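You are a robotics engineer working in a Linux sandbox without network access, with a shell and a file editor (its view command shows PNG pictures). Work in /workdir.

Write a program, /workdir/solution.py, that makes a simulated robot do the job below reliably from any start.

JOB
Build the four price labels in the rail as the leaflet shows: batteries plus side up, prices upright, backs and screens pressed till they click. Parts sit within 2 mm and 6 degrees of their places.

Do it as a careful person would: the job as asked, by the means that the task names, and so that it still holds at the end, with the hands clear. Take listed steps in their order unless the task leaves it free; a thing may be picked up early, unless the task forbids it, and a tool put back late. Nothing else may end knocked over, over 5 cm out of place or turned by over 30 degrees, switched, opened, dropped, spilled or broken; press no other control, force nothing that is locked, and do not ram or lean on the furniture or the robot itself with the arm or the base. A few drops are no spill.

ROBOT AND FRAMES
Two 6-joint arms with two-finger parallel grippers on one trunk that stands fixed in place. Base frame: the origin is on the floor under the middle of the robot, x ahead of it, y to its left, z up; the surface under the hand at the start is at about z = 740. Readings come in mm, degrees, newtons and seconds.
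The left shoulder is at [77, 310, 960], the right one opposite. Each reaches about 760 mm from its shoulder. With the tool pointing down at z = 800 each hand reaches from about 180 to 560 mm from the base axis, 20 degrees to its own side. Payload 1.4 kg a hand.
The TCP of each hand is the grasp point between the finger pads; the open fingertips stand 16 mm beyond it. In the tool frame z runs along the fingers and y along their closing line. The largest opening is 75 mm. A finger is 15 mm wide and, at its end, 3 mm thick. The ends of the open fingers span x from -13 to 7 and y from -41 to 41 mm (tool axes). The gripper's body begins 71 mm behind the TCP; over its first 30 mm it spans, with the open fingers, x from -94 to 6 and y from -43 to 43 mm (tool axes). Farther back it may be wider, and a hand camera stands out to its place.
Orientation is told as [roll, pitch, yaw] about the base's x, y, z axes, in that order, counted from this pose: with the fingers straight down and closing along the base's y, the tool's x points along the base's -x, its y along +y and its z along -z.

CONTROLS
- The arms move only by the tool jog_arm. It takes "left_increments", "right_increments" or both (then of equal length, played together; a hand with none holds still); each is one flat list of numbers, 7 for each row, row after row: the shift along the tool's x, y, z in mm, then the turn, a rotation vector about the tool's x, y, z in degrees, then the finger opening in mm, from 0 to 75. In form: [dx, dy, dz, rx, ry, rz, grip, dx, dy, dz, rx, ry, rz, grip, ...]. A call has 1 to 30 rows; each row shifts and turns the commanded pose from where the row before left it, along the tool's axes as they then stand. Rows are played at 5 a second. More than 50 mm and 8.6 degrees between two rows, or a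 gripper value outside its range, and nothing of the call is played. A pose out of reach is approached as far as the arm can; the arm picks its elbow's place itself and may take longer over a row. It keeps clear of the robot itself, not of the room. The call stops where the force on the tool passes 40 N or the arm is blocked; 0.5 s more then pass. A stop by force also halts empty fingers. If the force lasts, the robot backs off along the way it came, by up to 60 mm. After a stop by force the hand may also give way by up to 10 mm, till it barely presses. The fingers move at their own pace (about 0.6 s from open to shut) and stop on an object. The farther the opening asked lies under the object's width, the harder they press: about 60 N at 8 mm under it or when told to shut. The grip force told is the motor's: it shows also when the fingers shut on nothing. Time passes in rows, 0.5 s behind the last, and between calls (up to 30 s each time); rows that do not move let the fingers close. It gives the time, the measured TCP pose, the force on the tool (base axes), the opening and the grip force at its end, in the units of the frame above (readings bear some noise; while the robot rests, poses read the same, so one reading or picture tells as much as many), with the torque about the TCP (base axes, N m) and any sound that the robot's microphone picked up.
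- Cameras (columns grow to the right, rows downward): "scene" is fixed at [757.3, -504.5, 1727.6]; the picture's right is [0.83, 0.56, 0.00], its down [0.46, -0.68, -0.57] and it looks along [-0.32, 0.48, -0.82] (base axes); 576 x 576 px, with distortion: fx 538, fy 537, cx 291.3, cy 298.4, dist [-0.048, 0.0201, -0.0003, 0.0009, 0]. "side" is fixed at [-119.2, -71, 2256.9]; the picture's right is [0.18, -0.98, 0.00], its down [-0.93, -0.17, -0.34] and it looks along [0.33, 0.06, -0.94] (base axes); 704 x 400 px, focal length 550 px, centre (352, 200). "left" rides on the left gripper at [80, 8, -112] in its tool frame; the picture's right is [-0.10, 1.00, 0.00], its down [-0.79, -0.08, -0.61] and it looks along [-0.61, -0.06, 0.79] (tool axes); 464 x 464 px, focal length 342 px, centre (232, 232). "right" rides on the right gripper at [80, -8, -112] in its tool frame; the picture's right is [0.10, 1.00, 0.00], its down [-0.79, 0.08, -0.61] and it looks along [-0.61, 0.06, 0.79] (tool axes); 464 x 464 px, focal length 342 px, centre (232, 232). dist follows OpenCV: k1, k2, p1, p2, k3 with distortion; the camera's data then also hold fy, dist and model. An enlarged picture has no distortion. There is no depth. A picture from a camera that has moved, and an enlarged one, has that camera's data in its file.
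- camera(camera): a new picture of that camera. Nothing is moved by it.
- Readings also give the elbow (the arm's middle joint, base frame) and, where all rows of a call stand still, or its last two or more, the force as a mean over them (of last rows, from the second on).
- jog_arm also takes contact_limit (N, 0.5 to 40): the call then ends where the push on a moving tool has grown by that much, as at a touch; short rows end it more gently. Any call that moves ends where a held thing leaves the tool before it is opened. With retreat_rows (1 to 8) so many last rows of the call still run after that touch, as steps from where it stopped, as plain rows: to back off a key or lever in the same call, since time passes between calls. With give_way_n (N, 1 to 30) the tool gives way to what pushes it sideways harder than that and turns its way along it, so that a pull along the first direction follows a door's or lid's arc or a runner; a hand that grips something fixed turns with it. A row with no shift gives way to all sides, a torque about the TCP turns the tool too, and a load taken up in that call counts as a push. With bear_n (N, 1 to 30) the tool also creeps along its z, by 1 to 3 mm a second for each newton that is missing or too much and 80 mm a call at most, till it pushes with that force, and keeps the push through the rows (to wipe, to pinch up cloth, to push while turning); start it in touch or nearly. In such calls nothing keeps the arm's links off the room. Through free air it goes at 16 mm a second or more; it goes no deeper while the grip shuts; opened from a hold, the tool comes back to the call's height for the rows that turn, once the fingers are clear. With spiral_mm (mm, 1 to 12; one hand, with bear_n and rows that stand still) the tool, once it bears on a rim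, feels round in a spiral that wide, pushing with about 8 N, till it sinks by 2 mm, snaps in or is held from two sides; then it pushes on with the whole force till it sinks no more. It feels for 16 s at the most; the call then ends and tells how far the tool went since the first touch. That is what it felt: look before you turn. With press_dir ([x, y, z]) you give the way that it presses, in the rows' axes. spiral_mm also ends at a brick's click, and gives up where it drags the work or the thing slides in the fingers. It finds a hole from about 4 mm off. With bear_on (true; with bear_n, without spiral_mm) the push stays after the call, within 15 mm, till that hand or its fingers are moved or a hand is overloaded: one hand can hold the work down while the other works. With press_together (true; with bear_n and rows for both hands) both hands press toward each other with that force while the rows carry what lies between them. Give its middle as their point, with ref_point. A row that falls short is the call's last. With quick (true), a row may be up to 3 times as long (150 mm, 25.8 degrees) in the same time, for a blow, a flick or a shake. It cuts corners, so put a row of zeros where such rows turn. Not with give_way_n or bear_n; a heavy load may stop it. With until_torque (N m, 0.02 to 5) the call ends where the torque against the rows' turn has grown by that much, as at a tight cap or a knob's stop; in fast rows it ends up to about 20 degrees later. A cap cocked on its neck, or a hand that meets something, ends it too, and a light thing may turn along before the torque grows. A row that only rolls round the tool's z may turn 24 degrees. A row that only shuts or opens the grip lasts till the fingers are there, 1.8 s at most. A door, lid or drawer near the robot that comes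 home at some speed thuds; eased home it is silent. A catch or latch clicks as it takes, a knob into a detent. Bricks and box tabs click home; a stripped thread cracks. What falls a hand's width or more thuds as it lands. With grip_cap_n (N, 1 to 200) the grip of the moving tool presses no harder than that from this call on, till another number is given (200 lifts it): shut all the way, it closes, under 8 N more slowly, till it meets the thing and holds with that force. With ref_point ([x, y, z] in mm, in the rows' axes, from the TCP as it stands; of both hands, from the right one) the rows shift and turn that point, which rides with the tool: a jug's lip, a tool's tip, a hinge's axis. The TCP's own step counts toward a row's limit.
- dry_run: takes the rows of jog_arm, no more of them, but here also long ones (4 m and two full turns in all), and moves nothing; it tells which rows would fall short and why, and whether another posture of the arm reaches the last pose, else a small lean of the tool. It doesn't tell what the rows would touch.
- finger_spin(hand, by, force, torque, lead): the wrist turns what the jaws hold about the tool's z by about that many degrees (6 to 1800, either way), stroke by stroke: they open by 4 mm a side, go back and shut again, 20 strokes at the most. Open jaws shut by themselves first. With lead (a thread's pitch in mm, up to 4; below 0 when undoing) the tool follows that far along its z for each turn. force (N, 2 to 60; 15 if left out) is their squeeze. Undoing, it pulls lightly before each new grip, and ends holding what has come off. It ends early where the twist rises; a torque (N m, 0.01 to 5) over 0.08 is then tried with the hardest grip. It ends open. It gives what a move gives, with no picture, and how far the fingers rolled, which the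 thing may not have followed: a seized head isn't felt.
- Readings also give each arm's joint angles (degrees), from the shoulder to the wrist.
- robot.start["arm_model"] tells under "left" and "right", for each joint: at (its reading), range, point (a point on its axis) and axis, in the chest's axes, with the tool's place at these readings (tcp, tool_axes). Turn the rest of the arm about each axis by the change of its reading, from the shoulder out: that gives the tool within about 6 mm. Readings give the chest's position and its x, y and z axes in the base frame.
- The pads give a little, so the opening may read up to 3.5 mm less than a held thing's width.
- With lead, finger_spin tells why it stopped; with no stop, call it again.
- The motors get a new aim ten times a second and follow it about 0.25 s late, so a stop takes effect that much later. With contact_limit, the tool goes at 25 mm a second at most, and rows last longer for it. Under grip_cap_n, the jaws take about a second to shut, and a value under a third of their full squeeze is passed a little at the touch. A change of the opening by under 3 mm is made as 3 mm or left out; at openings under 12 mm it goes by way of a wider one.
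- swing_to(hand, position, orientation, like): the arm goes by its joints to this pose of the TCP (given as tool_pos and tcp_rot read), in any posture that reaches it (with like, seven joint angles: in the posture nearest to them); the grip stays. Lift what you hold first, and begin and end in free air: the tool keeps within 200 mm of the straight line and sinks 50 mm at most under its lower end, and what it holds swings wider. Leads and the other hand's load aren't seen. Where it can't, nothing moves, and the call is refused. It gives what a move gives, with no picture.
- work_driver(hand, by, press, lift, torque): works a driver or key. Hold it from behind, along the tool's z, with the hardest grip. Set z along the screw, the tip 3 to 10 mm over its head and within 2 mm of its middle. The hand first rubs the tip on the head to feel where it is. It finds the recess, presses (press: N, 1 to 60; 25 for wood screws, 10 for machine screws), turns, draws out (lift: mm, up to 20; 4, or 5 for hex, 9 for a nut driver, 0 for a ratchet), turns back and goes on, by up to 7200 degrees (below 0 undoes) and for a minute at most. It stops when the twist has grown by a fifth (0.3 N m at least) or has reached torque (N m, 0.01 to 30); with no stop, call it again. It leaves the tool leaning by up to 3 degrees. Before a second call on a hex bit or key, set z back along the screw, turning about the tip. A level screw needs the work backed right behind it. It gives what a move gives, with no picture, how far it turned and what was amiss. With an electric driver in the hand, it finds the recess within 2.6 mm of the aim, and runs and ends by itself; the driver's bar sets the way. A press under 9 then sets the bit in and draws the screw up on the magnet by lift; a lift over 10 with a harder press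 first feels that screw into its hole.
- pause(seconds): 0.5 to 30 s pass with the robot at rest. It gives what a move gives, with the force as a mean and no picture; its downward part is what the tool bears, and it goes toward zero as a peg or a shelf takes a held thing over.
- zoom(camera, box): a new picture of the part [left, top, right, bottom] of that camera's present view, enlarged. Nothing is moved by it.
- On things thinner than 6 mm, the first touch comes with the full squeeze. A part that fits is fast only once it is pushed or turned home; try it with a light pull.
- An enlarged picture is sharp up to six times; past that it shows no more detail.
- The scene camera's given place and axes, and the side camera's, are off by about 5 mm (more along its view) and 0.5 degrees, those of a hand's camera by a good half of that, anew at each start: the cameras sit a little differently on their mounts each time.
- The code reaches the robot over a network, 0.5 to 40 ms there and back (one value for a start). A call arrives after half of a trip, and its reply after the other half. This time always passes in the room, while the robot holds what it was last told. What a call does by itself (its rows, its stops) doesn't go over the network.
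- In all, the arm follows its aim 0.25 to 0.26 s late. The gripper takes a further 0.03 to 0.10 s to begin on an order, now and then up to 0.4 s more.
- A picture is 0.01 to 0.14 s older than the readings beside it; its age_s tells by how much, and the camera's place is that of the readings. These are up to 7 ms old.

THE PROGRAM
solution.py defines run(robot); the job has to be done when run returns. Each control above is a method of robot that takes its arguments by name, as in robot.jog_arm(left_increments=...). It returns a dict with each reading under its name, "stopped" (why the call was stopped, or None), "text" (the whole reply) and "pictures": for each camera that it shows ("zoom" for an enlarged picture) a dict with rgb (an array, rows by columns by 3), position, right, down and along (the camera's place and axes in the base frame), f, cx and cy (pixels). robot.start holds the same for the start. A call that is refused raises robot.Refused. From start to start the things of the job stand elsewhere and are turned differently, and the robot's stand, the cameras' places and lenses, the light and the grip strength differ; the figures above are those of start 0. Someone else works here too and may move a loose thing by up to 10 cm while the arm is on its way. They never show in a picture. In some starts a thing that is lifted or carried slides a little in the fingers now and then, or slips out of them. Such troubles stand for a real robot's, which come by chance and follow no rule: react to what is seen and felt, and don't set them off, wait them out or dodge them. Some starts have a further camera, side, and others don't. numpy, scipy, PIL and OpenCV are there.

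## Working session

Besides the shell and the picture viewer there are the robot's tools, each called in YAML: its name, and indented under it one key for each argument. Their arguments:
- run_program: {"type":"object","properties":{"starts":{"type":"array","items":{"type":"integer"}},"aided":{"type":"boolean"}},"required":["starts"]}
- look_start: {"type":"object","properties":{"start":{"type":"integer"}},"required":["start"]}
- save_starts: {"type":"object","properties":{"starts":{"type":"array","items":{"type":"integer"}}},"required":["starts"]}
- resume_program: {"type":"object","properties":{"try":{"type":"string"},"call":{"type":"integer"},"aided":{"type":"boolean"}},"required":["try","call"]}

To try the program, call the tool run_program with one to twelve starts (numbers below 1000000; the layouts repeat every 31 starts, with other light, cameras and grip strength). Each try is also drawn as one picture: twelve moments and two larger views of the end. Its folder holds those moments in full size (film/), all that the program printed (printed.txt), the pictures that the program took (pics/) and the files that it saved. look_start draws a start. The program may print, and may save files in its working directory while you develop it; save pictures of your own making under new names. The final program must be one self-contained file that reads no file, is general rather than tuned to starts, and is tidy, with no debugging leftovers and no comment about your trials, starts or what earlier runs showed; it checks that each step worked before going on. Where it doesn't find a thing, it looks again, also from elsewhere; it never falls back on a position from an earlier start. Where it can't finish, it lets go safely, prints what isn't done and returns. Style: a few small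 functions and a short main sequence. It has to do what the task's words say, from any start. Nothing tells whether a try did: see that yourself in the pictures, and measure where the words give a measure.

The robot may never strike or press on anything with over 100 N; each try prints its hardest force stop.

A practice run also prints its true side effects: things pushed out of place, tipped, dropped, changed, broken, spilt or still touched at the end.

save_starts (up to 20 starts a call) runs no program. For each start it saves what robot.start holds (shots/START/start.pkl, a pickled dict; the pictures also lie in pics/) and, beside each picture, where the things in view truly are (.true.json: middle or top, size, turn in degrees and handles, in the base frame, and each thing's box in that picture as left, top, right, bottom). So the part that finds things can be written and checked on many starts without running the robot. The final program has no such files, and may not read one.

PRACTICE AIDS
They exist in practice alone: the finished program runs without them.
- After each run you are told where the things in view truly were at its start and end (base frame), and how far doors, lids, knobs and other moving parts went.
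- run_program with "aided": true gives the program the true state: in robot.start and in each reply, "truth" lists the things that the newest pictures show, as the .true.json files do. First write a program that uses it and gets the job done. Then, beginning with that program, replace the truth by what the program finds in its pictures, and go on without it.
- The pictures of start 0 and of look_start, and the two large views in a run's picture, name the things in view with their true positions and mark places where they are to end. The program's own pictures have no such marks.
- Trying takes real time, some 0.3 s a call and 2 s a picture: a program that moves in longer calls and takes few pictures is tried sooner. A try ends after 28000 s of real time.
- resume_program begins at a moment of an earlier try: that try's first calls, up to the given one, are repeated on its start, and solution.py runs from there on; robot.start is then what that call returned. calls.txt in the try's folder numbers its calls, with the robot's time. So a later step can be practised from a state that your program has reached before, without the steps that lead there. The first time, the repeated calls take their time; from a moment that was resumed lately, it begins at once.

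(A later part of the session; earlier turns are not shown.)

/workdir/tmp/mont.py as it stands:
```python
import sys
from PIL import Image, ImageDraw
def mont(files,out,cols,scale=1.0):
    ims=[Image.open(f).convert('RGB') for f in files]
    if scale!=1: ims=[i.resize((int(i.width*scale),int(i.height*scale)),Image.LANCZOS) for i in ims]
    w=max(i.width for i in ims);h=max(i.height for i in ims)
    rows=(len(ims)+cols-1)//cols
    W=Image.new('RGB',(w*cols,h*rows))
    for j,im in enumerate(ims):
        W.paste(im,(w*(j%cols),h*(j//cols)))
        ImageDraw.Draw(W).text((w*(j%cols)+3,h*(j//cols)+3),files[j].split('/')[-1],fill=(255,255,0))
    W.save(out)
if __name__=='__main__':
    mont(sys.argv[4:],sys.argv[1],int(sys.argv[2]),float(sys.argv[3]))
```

```bash
cd /workdir; d=$(ls -d runs/* | tail -1); cat $d/printed.txt; ls $d/pics | wc -l
```

```text
/workdir/runs/004_start0 True 3.13.15 (main, Aug  5 2026, 12:25:43) [GCC 15.3.0] 2
['Refused', '_answer', '_n', 'start']
start 0.0 [270.9, 447.2, 998.5] [0.1, 0.4, 0.4] [-0.4, -0.3, 0.5] [-29.9, 5.3, 0.0, 94.9, 80.1, 90.3, -29.5] None ['scene', 'right', 'left', 'side']
time: 1.2
left_tool_pos: [262.9, 443.6, 887.2]
left_tcp_rot: [-0.9, 2.2, 0.4]
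left_contact_force: [1.0, 0.4, 1.0]
left_wrist_torque: [-0.05, 0.09, 0.05]
left_finger_gap: 75.0
left_finger_force: 0.2
left_joint angles: [-30.1, 9.1, 0.0, 116.7, 56.5, 90.3, -29.6]
left_elbow: [113.9, 330.8, 1221.1]
right_tool_pos: [309.0, -125.2, 959.1]
right_tcp_rot: [0.0, -0.3, 0.6]
right_contact_force: [0.0, -0.8, -0.4]
right_wrist_torque: [0.03, 0.01, -0.02]
right_finger_gap: 75.0
right_finger_force: 0.0
right_joint angles: [31.0, 15.1, 0.0, 92.2, 72.5, 90.2, 30.4]
right_elbow: [135.9, -254.1, 1215.1]
left joints allow a turn about the tool's z of: [90.0, -160.0]
chest position: [0.0, 0.0, 959.9]
chest axes: [[1.0, 0.0, 0.0], [0.0, 1.0, 0.0], [0.0, 0.0, 1.0]]
down120 1.2 [262.9, 443.6, 887.2] [-0.9, 2.2, 0.4] [1.0, 0.4, 1.0] [-30.1, 9.1, 0.0, 116.7, 56.5, 90.3, -29.6] None []
zero 1.9 [272.1, 448.9, 884.8] [0.4, -0.1, 0.4] [2.1, 1.1, 3.4] [-30.0, 9.2, 0.0, 116.8, 53.8, 90.3, -29.6] None []
zero 2.6 [272.1, 448.9, 884.8] [0.4, 0.0, 0.4] [1.1, -0.3, 1.8] [-30.0, 9.2, 0.0, 116.9, 53.8, 90.3, -29.6] None []
pause 4.1 [272.0, 448.8, 884.7] [0.4, 0.0, 0.4] [1.5, 0.9, 2.0] [-30.0, 9.2, 0.0, 116.9, 53.8, 90.3, -29.6] None []
ax0 1 4.8 [271.5, 448.7, 884.3] [0.3, 0.1, 0.4] [1.5, 0.8, 1.8] [-30.1, 9.2, 0.0, 117.0, 53.7, 90.3, -29.7] None []
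ax0 1 5.5 [270.4, 448.3, 883.3] [0.2, 0.2, 0.4] [2.4, 1.6, 2.5] [-30.1, 9.2, 0.0, 117.3, 53.6, 90.3, -29.7] None []
ax0 1 6.3 [269.5, 447.6, 882.5] [0.2, 0.3, 0.4] [2.7, 0.6, 1.7] [-30.1, 9.1, 0.0, 117.5, 53.6, 90.3, -29.7] None []
ax0 1 7.0 [268.0, 446.9, 881.0] [0.1, 0.5, 0.5] [4.1, 1.0, 0.4] [-30.2, 9.1, 0.0, 117.9, 53.4, 90.3, -29.7] None []
ax0 1 7.7 [267.7, 446.9, 880.4] [0.1, 0.5, 0.5] [3.5, 0.6, 1.6] [-30.2, 9.1, 0.0, 118.0, 53.2, 90.3, -29.7] None []
ax0 1 8.4 [265.8, 446.1, 879.3] [-0.1, 0.8, 0.5] [4.2, 1.1, 1.0] [-30.2, 9.1, 0.0, 118.4, 53.2, 90.3, -29.7] None []
ax0 -1 9.1 [265.6, 446.0, 879.2] [-0.1, 0.8, 0.5] [3.3, 0.9, -0.1] [-30.2, 9.1, 0.0, 118.5, 53.2, 90.3, -29.7] None []
ax0 -1 9.8 [265.6, 445.9, 879.1] [-0.1, 0.8, 0.5] [1.6, -0.2, 0.3] [-30.2, 9.1, 0.0, 118.5, 53.2, 90.3, -29.7] None []
ax0 -1 10.6 [265.6, 445.9, 879.0] [-0.1, 0.8, 0.5] [0.6, -0.8, -0.1] [-30.2, 9.1, 0.0, 118.5, 53.2, 90.3, -29.7] None []
ax0 -1 11.3 [265.7, 445.7, 879.0] [-0.1, 0.8, 0.4] [-1.5, -0.5, 1.0] [-30.1, 9.2, 0.0, 118.5, 53.2, 90.3, -29.7] None []
ax0 -1 12.0 [265.8, 445.7, 879.0] [-0.1, 0.8, 0.4] [-2.9, -1.6, -0.8] [-30.1, 9.2, 0.0, 118.5, 53.2, 90.3, -29.7] None []
ax0 -1 12.8 [266.3, 445.0, 879.1] [-0.1, 0.9, 0.3] [-2.5, -1.9, -0.1] [-30.0, 9.2, 0.0, 118.4, 53.2, 90.3, -29.6] None []
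ax1 1 13.5 [266.2, 445.3, 879.1] [-0.1, 0.9, 0.4] [-3.2, -1.7, 0.1] [-30.0, 9.2, 0.0, 118.4, 53.2, 90.3, -29.7] None []
ax1 1 14.3 [265.8, 445.8, 879.0] [-0.1, 0.9, 0.5] [-5.2, -2.1, -0.3] [-30.2, 9.2, 0.0, 118.4, 53.2, 90.3, -29.7] None []
ax1 1 15.0 [265.9, 445.9, 879.1] [-0.1, 0.9, 0.5] [-4.3, -3.7, -0.9] [-30.2, 9.2, 0.0, 118.4, 53.2, 90.3, -29.7] None []
ax1 1 15.7 [265.8, 446.1, 878.4] [-0.2, 1.0, 0.5] [-4.6, -4.8, -1.1] [-30.2, 9.4, 0.0, 118.4, 53.2, 90.3, -29.7] None []
ax1 1 16.4 [265.5, 446.8, 878.8] [-0.2, 1.0, 0.5] [-4.1, -4.4, 0.5] [-30.4, 9.4, 0.0, 118.4, 53.2, 90.3, -29.9] None []
ax1 1 17.1 [266.0, 448.5, 878.6] [-0.1, 0.9, 0.5] [-3.8, -4.2, -0.4] [-30.6, 9.5, 0.0, 118.1, 53.2, 90.3, -30.0] None []
ax1 -1 17.8 [266.0, 448.6, 878.7] [-0.1, 0.8, 0.5] [-3.6, -3.5, -0.4] [-30.6, 9.5, 0.0, 118.1, 53.2, 90.3, -30.1] None []
ax1 -1 18.6 [266.2, 448.5, 878.7] [-0.1, 0.8, 0.5] [-4.0, -1.8, -0.3] [-30.5, 9.5, 0.0, 118.1, 53.2, 90.3, -30.1] None []
ax1 -1 19.3 [266.5, 447.9, 878.9] [-0.1, 0.8, 0.4] [-2.9, -2.6, -0.6] [-30.4, 9.5, 0.0, 118.1, 53.2, 90.3, -30.0] None []
ax1 -1 20.0 [266.7, 447.7, 878.9] [-0.1, 0.8, 0.3] [-2.9, -1.5, -0.1] [-30.4, 9.5, 0.0, 118.1, 53.2, 90.3, -30.0] None []
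ax1 -1 20.7 [266.9, 447.5, 879.0] [-0.1, 0.8, 0.3] [-1.7, -0.7, -1.3] [-30.3, 9.5, 0.0, 118.1, 53.2, 90.3, -30.0] None []
ax1 -1 21.4 [267.2, 447.3, 879.0] [-0.1, 0.8, 0.3] [-2.1, -0.2, -0.1] [-30.2, 9.5, 0.0, 118.1, 53.2, 90.3, -30.0] None []
ax2 1 22.1 [267.3, 447.3, 878.9] [-0.1, 0.8, 0.2] [-1.1, 0.9, 0.5] [-30.2, 9.5, 0.0, 118.1, 53.2, 90.3, -30.0] None []
ax2 1 22.9 [267.5, 447.5, 878.8] [-0.1, 0.7, 0.3] [-0.2, 0.7, 2.0] [-30.3, 9.5, 0.0, 118.1, 53.1, 90.3, -30.0] None []
ax2 1 23.6 [268.2, 447.8, 878.5] [0.0, 0.5, 0.2] [-1.5, 1.0, 1.2] [-30.2, 9.5, 0.0, 118.1, 52.9, 90.3, -30.0] None []
ax2 1 24.3 [269.0, 448.3, 878.4] [0.2, 0.3, 0.2] [-0.4, -0.3, 1.3] [-30.2, 9.5, 0.0, 118.1, 52.6, 90.3, -30.0] None []
ax2 1 25.0 [269.9, 448.8, 878.3] [0.3, 0.2, 0.2] [-0.4, 0.9, 1.1] [-30.2, 9.5, 0.0, 118.1, 52.4, 90.3, -30.0] None []
ax2 1 25.7 [270.2, 449.0, 878.1] [0.3, 0.1, 0.2] [0.0, -0.2, 1.1] [-30.2, 9.5, 0.0, 118.1, 52.3, 90.3, -30.0] None []
ax2 -1 26.4 [270.1, 449.0, 878.1] [0.3, 0.1, 0.2] [-0.4, 0.6, 2.1] [-30.2, 9.5, 0.0, 118.1, 52.3, 90.3, -30.0] None []
ax2 -1 27.2 [270.1, 448.9, 878.1] [0.3, 0.1, 0.2] [-0.7, -0.3, 1.7] [-30.2, 9.5, 0.0, 118.1, 52.3, 90.3, -30.0] None []
ax2 -1 27.9 [270.0, 448.8, 878.2] [0.3, 0.2, 0.2] [-0.4, 0.4, 1.1] [-30.2, 9.5, 0.0, 118.1, 52.4, 90.3, -30.0] None []
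ax2 -1 28.6 [269.8, 448.7, 878.3] [0.2, 0.2, 0.2] [0.3, 0.3, 0.6] [-30.2, 9.5, 0.0, 118.1, 52.4, 90.3, -30.0] None []
ax2 -1 29.3 [269.7, 448.6, 878.3] [0.2, 0.2, 0.2] [-1.3, -0.4, 0.8] [-30.2, 9.5, 0.0, 118.1, 52.5, 90.3, -30.0] None []
ax2 -1 30.0 [269.7, 448.6, 878.3] [0.2, 0.2, 0.2] [-0.5, -0.3, -1.1] [-30.2, 9.5, 0.0, 118.1, 52.5, 90.3, -30.0] None []
left hand would fall short: row 1 (row 1: joint 4 at its end (1 is at the shoulder); short by 267.0 mm and 0.0 degrees; no clear posture reaches the last pose from here)
time: 31.2
left_tool_pos: [395.8, 298.9, 861.0]
left_tcp_rot: [0.4, -0.4, -57.5]
left_contact_force: [-6.2, 0.6, -0.5]
left_wrist_torque: [0.06, -0.06, 0.04]
left_finger_gap: 75.0
left_finger_force: 0.1
left_joint angles: [6.0, 24.0, 0.0, 103.0, 52.5, 89.9, -51.5]
left_elbow: [187.0, 286.9, 1201.1]
right_tool_pos: [309.0, -125.3, 959.1]
right_tcp_rot: [0.0, -0.3, 0.6]
right_contact_force: [-0.1, -0.2, 0.6]
right_wrist_torque: [0.01, -0.01, 0.02]
right_finger_gap: 75.0
right_finger_force: 0.1
right_joint angles: [30.9, 15.1, 0.0, 92.2, 72.5, 90.2, 30.4]
right_elbow: [135.9, -254.1, 1215.1]
chest position: [0.0, -0.1, 959.9]
chest axes: [[1.0, -0.0001, 0.0], [0.0001, 1.0, 0.0001], [0.0, -0.0001, 1.0]]
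swing 31.2 [395.8, 298.9, 861.0] [0.4, -0.4, -57.5] [-6.2, 0.6, -0.5] [6.0, 24.0, 0.0, 103.0, 52.5, 89.9, -51.5] None []
zero 31.9 [397.9, 299.1, 861.5] [0.5, -0.4, -59.5] [-7.2, 0.4, -1.4] [6.1, 24.0, 0.0, 102.8, 52.5, 89.9, -53.4] None []
shut 33.0 [398.0, 299.4, 861.5] [0.4, -0.5, -59.6] [-6.8, 0.1, -1.2] [6.1, 24.1, 0.0, 102.8, 52.6, 89.9, -53.5] None []
time: 33.0
left_tool_pos: [398.0, 299.4, 861.5]
left_tcp_rot: [0.4, -0.5, -59.6]
left_contact_force: [-6.8, 0.1, -1.2]
left_mean force: [-6.86, 0.37, -0.22]
left_wrist_torque: [0.01, -0.07, 0.06]
left_finger_gap: 0.0
left_finger_force: 40.0
left_joint angles: [6.1, 24.1, 0.0, 102.8, 52.6, 89.9, -53.5]
left_elbow: [186.8, 286.0, 1201.1]
right_tool_pos: [308.9, -125.2, 959.1]
right_tcp_rot: [0.0, -0.3, 0.6]
right_contact_force: [1.4, 0.5, 0.3]
right_mean force: [0.09, 0.0, 0.13]
right_wrist_torque: [0.0, -0.02, 0.0]
right_finger_gap: 75.0
right_finger_force: 0.1
right_joint angles: [31.0, 15.1, 0.0, 92.2, 72.5, 90.2, 30.4]
right_elbow: [135.9, -254.1, 1215.1]
left joints allow a turn about the tool's z of: [60.0, -180.0]
chest position: [0.0, 0.0, 959.9]
chest axes: [[1.0, 0.0, 0.0], [0.0, 1.0, 0.0], [0.0, 0.0, 1.0]]
taken
10
```

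```bash
cd /workdir; mkdir -p dev; cat > dev/kin.py <<'E'
import numpy as np
from scipy.spatial.transform import Rotation as Rot
DOWN=np.diag([-1.,1,-1])
SIDE={'left':1,'right':-1}
UPPER,FORE,BEND,WRIST,HAND,OFFSET=264.0,252.24,np.radians(13.76),74.3,165.7,45.0
def pose(R=np.eye(3),p=(0,0,0)):
    T=np.eye(4);T[:3,:3]=R;T[:3,3]=p;return T
def rot(axis,a): return Rot.from_euler(axis,a).as_matrix()
def inv(T): return pose(T[:3,:3].T,-T[:3,:3].T@T[:3,3])
def from_rpy(p,rpy): return pose(Rot.from_euler('xyz',rpy,degrees=True).as_matrix()@DOWN,p)
def to_rpy(T): return Rot.from_matrix(T[:3,:3]@DOWN).as_euler('xyz',degrees=True)
def frames(hand,q):
    """q: azimuth, shoulder, elbow, wrist pitch, wrist roll, spin (rad)"""
    T1=pose(rot('z',q[0]),(60,300*SIDE[hand],960))
    T2=T1@pose(rot('y',q[1]),(20,0,0))
    T3=T2@pose(rot('y',q[2]),(0,0,UPPER))
    T4=T3@pose(rot('y',q[3]),(-60,0,245))
    T5=T4@pose(rot('x',q[4]),(0,0,WRIST))
    T6=T5@pose(rot('z',q[5]))
    return [T1,T2,T3,T4,T5,T6,T6@pose(p=(OFFSET,0,HAND))]
def fk(hand,q): return frames(hand,q)[-1]
def jac(hand,q):
    F=frames(hand,q);p=F[-1][:3,3]
    A=[T[:3,k] for T,k in zip(F,(2,1,1,1,0,2))]
    return np.array([np.r_[np.cross(a,p-T[:3,3]),a] for a,T in zip(A,F)]).T
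def ik(hand,T):
    w=(T@[-OFFSET,0,-HAND,1])[:3]-(60,300*SIDE[hand],960)
    az=np.arctan2(w[1],w[0])
    pitch,roll,spin=Rot.from_matrix(rot('z',-az)@T[:3,:3]).as_euler('YXZ')
    pitch%=2*np.pi
    r=np.hypot(w[0],w[1])-20-WRIST*np.sin(pitch);z=w[2]-WRIST*np.cos(pitch)
    c=(r*r+z*z-UPPER**2-FORE**2)/(2*UPPER*FORE)
    if abs(c)>1: return None
    e=np.arccos(c)
    sh=np.arctan2(r,z)-np.arctan2(FORE*np.sin(e),UPPER+FORE*np.cos(e))
    return np.array([az,sh,e+BEND,pitch-sh-e-BEND,roll,spin])
def q_read(hand,j):
    s=SIDE[hand]
    return np.radians([-s*j[0],j[1],j[3],j[4],-s*(j[5]-90),-s*j[6]])
def q_to_read(hand,q):
    s=SIDE[hand];q=np.degrees(q)
    return [-s*q[0],q[1],0,q[2],q[3],90-s*q[4],-s*q[5]]
E
python3 - <<'E'
import sys;sys.path.insert(0,'/workdir/dev')
from kin import *
import pickle
np.set_printoptions(precision=2,suppress=True)
for i in range(6):
  s=pickle.load(open(f'/workdir/shots/{i}/start.pkl','rb'))
  for h in SIDE:
    q=q_read(h,s['arm_model'][h]['at']);T=fk(h,q)
    Tr=from_rpy(s[h+'_tool_pos'],s[h+'_tcp_rot'])
    p=s['pictures'][h]; C=pose(np.c_[p['right'],p['down'],p['along']],p['position'])
    print(h,T[:3,3]-s[h+'_tool_pos'],to_rpy(T)-s[h+'_tcp_rot'],np.degrees(ik(h,Tr)-q), (inv(T)@C)[:3,3],Rot.from_matrix((inv(T)@C)[:3,:3]).as_euler('xyz',degrees=True))
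E
```

```text
left [-1.01  0.    0.42] [-0.01  0.05 -0.01] [-0.09  0.14 -0.07 -0.12  0.02 -0.1 ] [  79.12    6.5  -110.15] [-37.79   0.05  95.57]
right [-1.15 -0.16  0.33] [-0.03  0.05 -0.01] [-0.07  0.19 -0.17 -0.07  0.   -0.09] [  79.25   -6.68 -110.61] [-37.79   0.04  84.38]
left [-0.93  0.02  0.33] [-0.03  0.02  0.02] [ 0.06  0.19 -0.19  0.01 -0.03  0.08] [  80.16    7.84 -110.34] [-37.7   -0.05  95.55]
right [-0.98 -0.22  0.32] [0.   0.02 0.02] [-0.05  0.19 -0.17 -0.05  0.01 -0.03] [  77.97   -7.39 -110.54] [-37.68  -0.05  84.36]
left [-0.99 -0.01  0.35] [-0.04 -0.    0.04] [-0.13  0.16 -0.09 -0.08 -0.04 -0.09] [  77.83    7.34 -110.26] [-37.72   0.02  95.6 ]
right [-0.94 -0.14  0.41] [-0.05 -0.02 -0.03] [-0.08  0.19 -0.16 -0.04 -0.05 -0.11] [  80.26   -7.58 -110.66] [-37.74   0.05  84.39]
left [-1.19  0.04  0.32] [-0.01  0.02 -0.05] [ 0.1   0.22 -0.23  0.   -0.02  0.05] [  80.12    8.7  -110.28] [-37.73  -0.02  95.61]
right [-0.88 -0.02  0.08] [ 0.01  0.02 -0.02] [-0.06  0.16 -0.17 -0.01  0.02 -0.08] [  77.58   -8.59 -110.47] [-37.71  -0.02  84.43]
left [-1.11 -0.17  0.42] [ 0.03 -0.03 -0.03] [ 0.18  0.15 -0.09 -0.07  0.04  0.14] [  79.44    9.23 -110.04] [-37.72  -0.04  95.61]
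right [-0.98  0.05  0.39] [ 0.05 -0.02  0.03] [-0.03  0.23 -0.17 -0.03  0.04 -0.  ] [  78.95   -9.24 -109.74] [-37.72  -0.05  84.39]
left [-1.14  0.05  0.33] [ 0.05 -0.01 -0.02] [ 0.14  0.16 -0.14 -0.05  0.04  0.12] [  77.58    7.42 -110.03] [-37.77  -0.05  95.58]
right [-0.99  0.11  0.1 ] [0.02 0.02 0.  ] [-0.03  0.2  -0.18 -0.03  0.02 -0.03] [  80.77   -7.67 -110.35] [-37.77  -0.05  84.39]
```

```bash
cd /workdir; python3 - <<'E'
import sys;sys.path.insert(0,'/workdir/dev')
from kin import *
import pickle
np.set_printoptions(precision=2,suppress=True,linewidth=200)
E=[];G=[]
for i in range(34):
  s=pickle.load(open(f'/workdir/shots/{i}/start.pkl','rb'))
  for h in SIDE:
    m=s['arm_model'][h]
    q=q_read(h,m['at']);F=frames(h,q)
    P=np.array(m['point'])+[0,0,960]
    d=[(inv(F[k])@np.r_[P[j],1])[:3] for k,j in ((1,1),(2,3),(3,4),(4,5),(5,6))]+[(inv(F[6])@np.r_[np.array(m['tcp'])+[0,0,960],1])[:3]]
    E.append(np.concatenate(d))
    T=from_rpy(s[h+'_tool_pos'],s[h+'_tcp_rot'])
    p=s['pictures'][h]; C=pose(np.c_[p['right'],p['down'],p['along']],p['position'])
    G.append(np.r_[(inv(T)@C)[:3,3],Rot.from_matrix((inv(T)@C)[:3,:3]).as_euler('xyz',degrees=True),p['f']])
E=np.array(E);print(E[0::2].mean(0).reshape(-1,3),E[1::2].mean(0).reshape(-1,3),E.std(0).reshape(-1,3))
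G=np.array(G);print(G[0::2].mean(0),G[0::2].std(0),G[1::2].mean(0),G[1::2].std(0))
from PIL import Image
W=Image.new('RGB',(1856,928))
for i in range(8):
    W.paste(Image.open(f'shots/{i}/pics/000_left.png'),(464*(i%4),464*(i//4)))
W.save('tmp/m.png')
E
```

```text
[[  0.    -0.02  -0.  ]
 [  0.    -0.03  -0.01]
 [ -0.    -0.02  -0.01]
 [-39.5    0.01  -0.3 ]
 [  0.    -0.01  34.99]
 [ -1.02   0.     0.3 ]] [[ -0.     0.02  -0.  ]
 [ -0.01   0.02   0.  ]
 [ -0.01   0.03   0.  ]
 [-39.5    0.01  -0.3 ]
 [ -0.    -0.    35.  ]
 [ -1.     0.     0.31]] [[0.03 0.04 0.01]
 [0.03 0.04 0.03]
 [0.03 0.04 0.04]
 [0.03 0.03 0.03]
 [0.03 0.03 0.03]
 [0.03 0.03 0.03]]
[  80.16    7.92 -110.38  -37.74   -0.02   95.6   342.5 ] [0.97 1.   0.26 0.05 0.06 0.05 0.  ] [  80.03   -7.99 -110.81  -37.73   -0.01   84.42  342.5 ] [1.02 1.04 0.18 0.05 0.05 0.06 0.  ]
```

View /workdir/tmp/m.png

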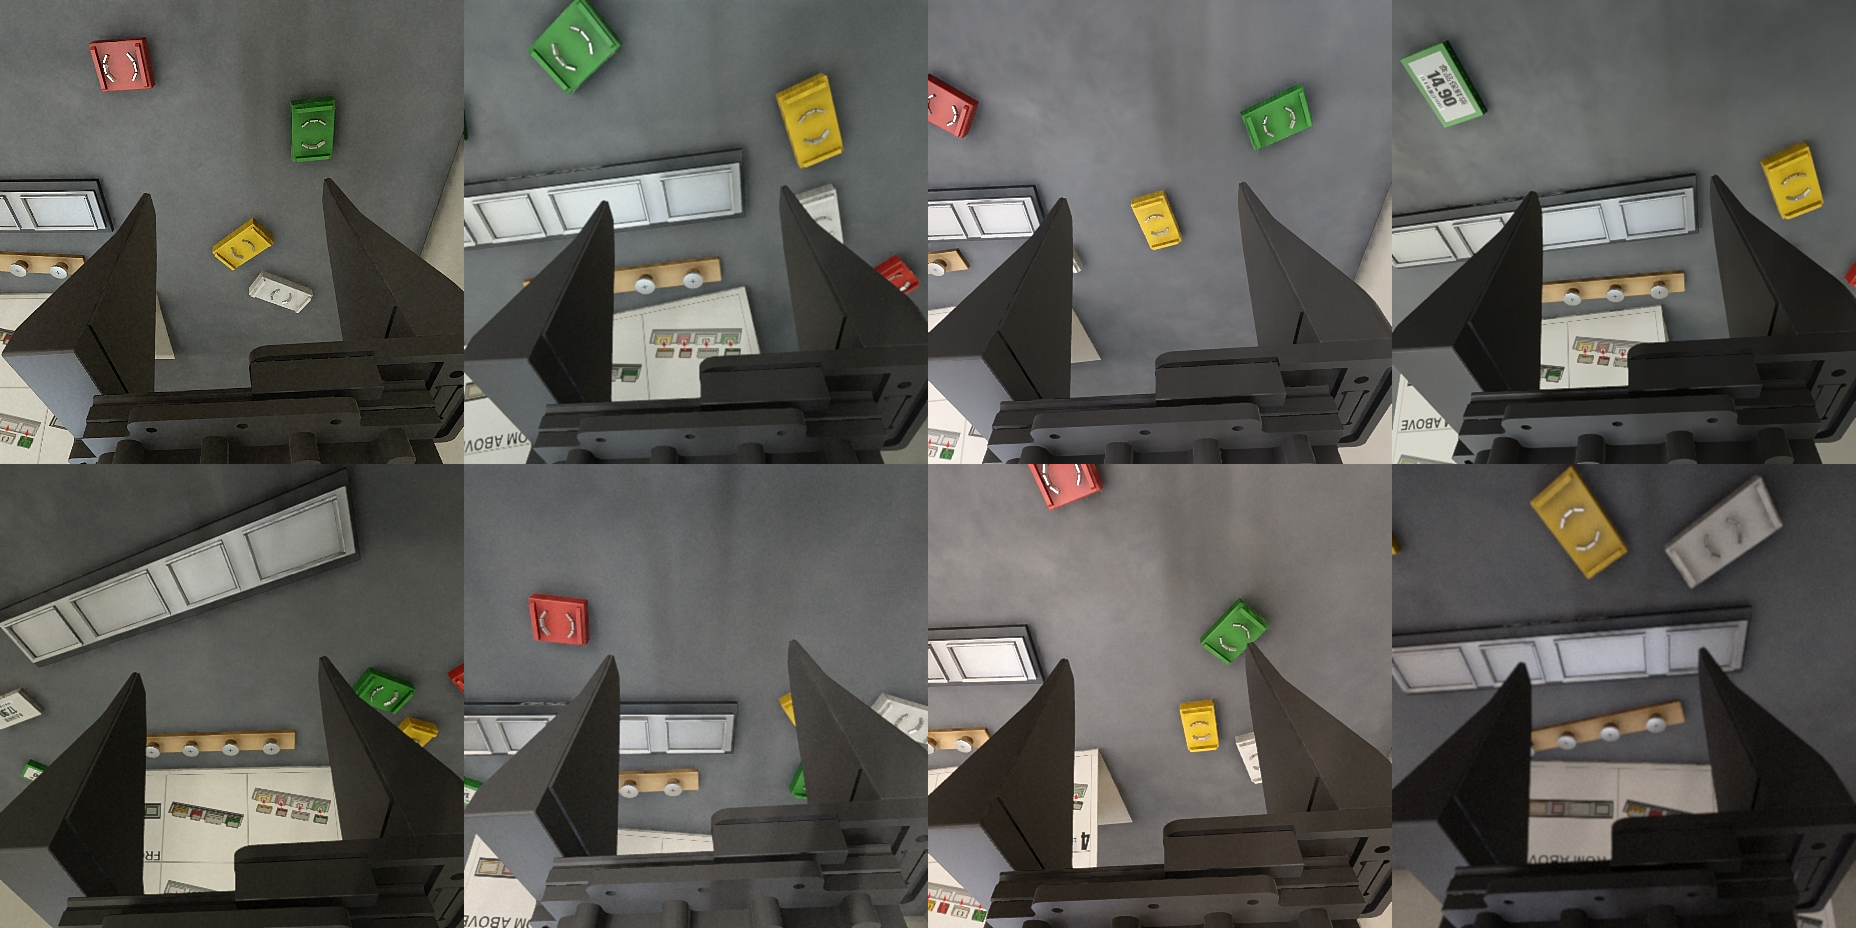

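```bash
cd /workdir; sed -i 's/74.3,165.7,45.0/74.0,166.3,44.0/' dev/kin.py; cat > dev/rig.py <<'E'
import numpy as np,pickle
from kin import *
np.set_printoptions(precision=2,suppress=True,linewidth=200)
LOG=[]
def campose(p): return pose(Rot.from_matrix(np.c_[p['right'],p['down'],p['along']]).as_matrix(),p['position'])
class Arm:
    def __init__(s,robot,hand):
        s.r=robot;s.h=hand;s.grip=75;s.note(robot.start,'start',False);s.cmd=s.T.copy()
    def note(s,r,tag='',log=True):
        s.last=r;s.T=from_rpy(r[s.h+'_tool_pos'],r[s.h+'_tcp_rot']);s.q=ik(s.h,s.T)
        if s.q is None: s.q=q_read(s.h,r[s.h+'_joint angles'])
        s.F=np.r_[r[s.h+'_contact_force'],r[s.h+'_wrist_torque']]
        if log: LOG.append(dict(kind='move',tag=tag,hand=s.h,T=s.T,cmd=s.cmd.copy(),r={k:v for k,v in r.items() if k!='pictures'}))
        if r['stopped']: print('STOPPED',r['stopped'])
    def swing(s,T,tag='swing'):
        r=s.r.swing_to(hand=s.h,position=list(T[:3,3]),orientation=list(to_rpy(T)),like=q_to_read(s.h,ik(s.h,T)))
        s.cmd=T.copy();s.note(r,tag)
    def play(s,Ts,tag='',**kw):
        rows=[]
        for T in Ts:
            d=inv(s.cmd)@T
            rows+=[*d[:3,3],*Rot.from_matrix(d[:3,:3]).as_rotvec(degrees=True),s.grip]
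            s.cmd=T.copy()
        r=s.r.jog_arm(**{s.h+'_increments':[float(x) for x in rows]},**kw);s.note(r,tag);return r
    def line(s,T,step=30,rest=1,tag='line',**kw):
        d=inv(s.cmd)@T;v=Rot.from_matrix(d[:3,:3]).as_rotvec()
        n=int(max(1,np.ceil(np.linalg.norm(d[:3,3])/step),np.ceil(np.degrees(np.linalg.norm(v))/8)))
        Ts=[s.cmd@pose(Rot.from_rotvec(v*k/n).as_matrix(),d[:3,3]*k/n) for k in range(1,n+1)]+[T]*rest
        for i in range(0,len(Ts),30): r=s.play(Ts[i:i+30],tag,**kw)
        return r
    def fingers(s,g,**kw):
        s.grip=g;return s.play([s.cmd]*3,'grip',**kw)
    def pic(s,box=None,tag='',cam=None):
        cam=cam or s.h
        r=s.r.camera(camera=cam) if box is None else s.r.zoom(camera=cam,box=[int(b) for b in box])
        p=list(r['pictures'].values())[0]
        LOG.append(dict(kind='pic',tag=tag,hand=s.h,cam=cam,T=s.T,q=s.q,pic=p,truth=r.get('truth'),grip=s.grip,gap=s.last[s.h+'_finger_gap']))
        return p
def save(): pickle.dump(LOG,open('log.pkl','wb'))
def top(x,y,z,yaw,tilt=0): return pose(rot('z',np.radians(yaw))@rot('y',np.radians(-tilt))@DOWN,(x,y,z))
E
cat > solution.py <<'E'
import sys; sys.path.insert(0,'/workdir/dev')
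from rig import *
def run(robot):
    R=Arm(robot,'right');L=Arm(robot,'left')
    try:
        # finger pictures
        for g in (75,40,0):
            R.fingers(g);R.pic(tag='fing');R.pic([150,120,310,280],tag='fing')
        R.fingers(75)
        for T in [top(412,-60,880,87),top(412,-90,800,87),top(415,-10,790,87),top(400,-50,830,0),top(400,0,830,30),top(420,20,830,87,20),top(420,20,800,87,30)]:
            R.swing(T);R.line(T,rest=2)
            R.pic(tag='rail');R.pic([110,40,350,280],tag='rail')
        R.swing(top(400,-250,850,60));R.line(R.cmd,rest=3)
        q0=ik('right',R.cmd)
        for j in range(6):
            for a in [0.4,0.8,1.2,1.6,2.0,1.6,1.2,.8,.4,0,-.4,-.8,-1.2,-.8,-.4,0]:
                q=q0.copy();q[j]+=np.radians(a)
                R.play([fk('right',q)]*2,tag=f'j{j}')
        for T in [top(422,200,880,-93),top(425,210,800,-93),top(420,120,790,-93),top(400,150,830,0),top(400,150,830,-40),top(420,60,800,-93,30),top(339,515,800,3),top(339,515,800,60),top(339,515,790,90,25)]:
            L.swing(T);L.line(T,rest=2)
            L.pic(tag='rail');L.pic([110,40,350,280],tag='rail')
    finally: save()
E
```

```text
(no output)
```

run_program:
  starts: [0]
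  aided: true

```text
start 0: the program ran to its end; ended at 131 s after 172 calls; force stops 0; side effects: none; picture: runs/005_start0/film.png
truly, at the start (base frame, mm): label rail middle [418.0, 57.0, 751.0], turned 87.0 degrees; coin battery middle [527.0, 159.0, 759.0], turned -96.0 degrees; coin battery middle [520.0, 99.0, 759.0], turned -96.0 degrees; coin battery middle [514.0, 39.0, 759.0], turned -96.0 degrees; coin battery middle [508.0, -20.0, 759.0], turned -96.0 degrees; green label back middle [339.0, 515.0, 751.0], turned 3.0 degrees; green label screen middle [590.0, -199.0, 746.0], turned -173.0 degrees; white label back middle [596.0, 484.0, 751.0], turned -120.0 degrees; white label screen middle [331.0, -222.0, 746.0], turned 10.0 degrees; red label back middle [261.0, 327.0, 751.0], turned 90.0 degrees; red label screen middle [197.0, -284.0, 746.0], turned -62.0 degrees; yellow label back middle [498.0, 431.0, 751.0], turned 129.0 degrees; yellow label screen middle [450.0, -437.0, 746.0], turned 150.0 degrees; battery board middle [517.0, 69.0, 748.0], turned -96.0 degrees; leaflet middle [686.0, 74.0, 873.0], turned -91.0 degrees
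truly, at the end (base frame, mm): label rail middle [418.0, 57.0, 751.0], turned 87.0 degrees; coin battery middle [527.0, 159.0, 759.0], turned -96.0 degrees; coin battery middle [520.0, 99.0, 759.0], turned -96.0 degrees; coin battery middle [514.0, 39.0, 759.0], turned -96.0 degrees; coin battery middle [508.0, -20.0, 759.0], turned -96.0 degrees; green label back middle [339.0, 515.0, 751.0], turned 3.0 degrees; green label screen middle [590.0, -199.0, 746.0], turned -173.0 degrees; white label back middle [596.0, 484.0, 751.0], turned -120.0 degrees; white label screen middle [331.0, -222.0, 746.0], turned 10.0 degrees; red label back middle [261.0, 327.0, 751.0], turned 90.0 degrees; red label screen middle [197.0, -284.0, 746.0], turned -62.0 degrees; yellow label back middle [498.0, 431.0, 751.0], turned 129.0 degrees; yellow label screen middle [450.0, -437.0, 746.0], turned 150.0 degrees; battery board middle [517.0, 69.0, 748.0], turned -96.0 degrees; end cap middle [393.0, -657.0, 754.0], turned 0.0 degrees; leaflet middle [686.0, 74.0, 873.0], turned -91.0 degrees
```

```bash
cd /workdir; d=$(ls -d runs/* | tail -1); cat $d/printed.txt; ls $d/pics | wc -l; python3 tmp/mont.py tmp/m.png 4 1 $(ls $d/pics/*.png | tail -n +5 | head -20);  python3 tmp/mont.py tmp/m2.png 4 1 $(ls $d/pics/*.png | tail -n +25)
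```

```text
84
```

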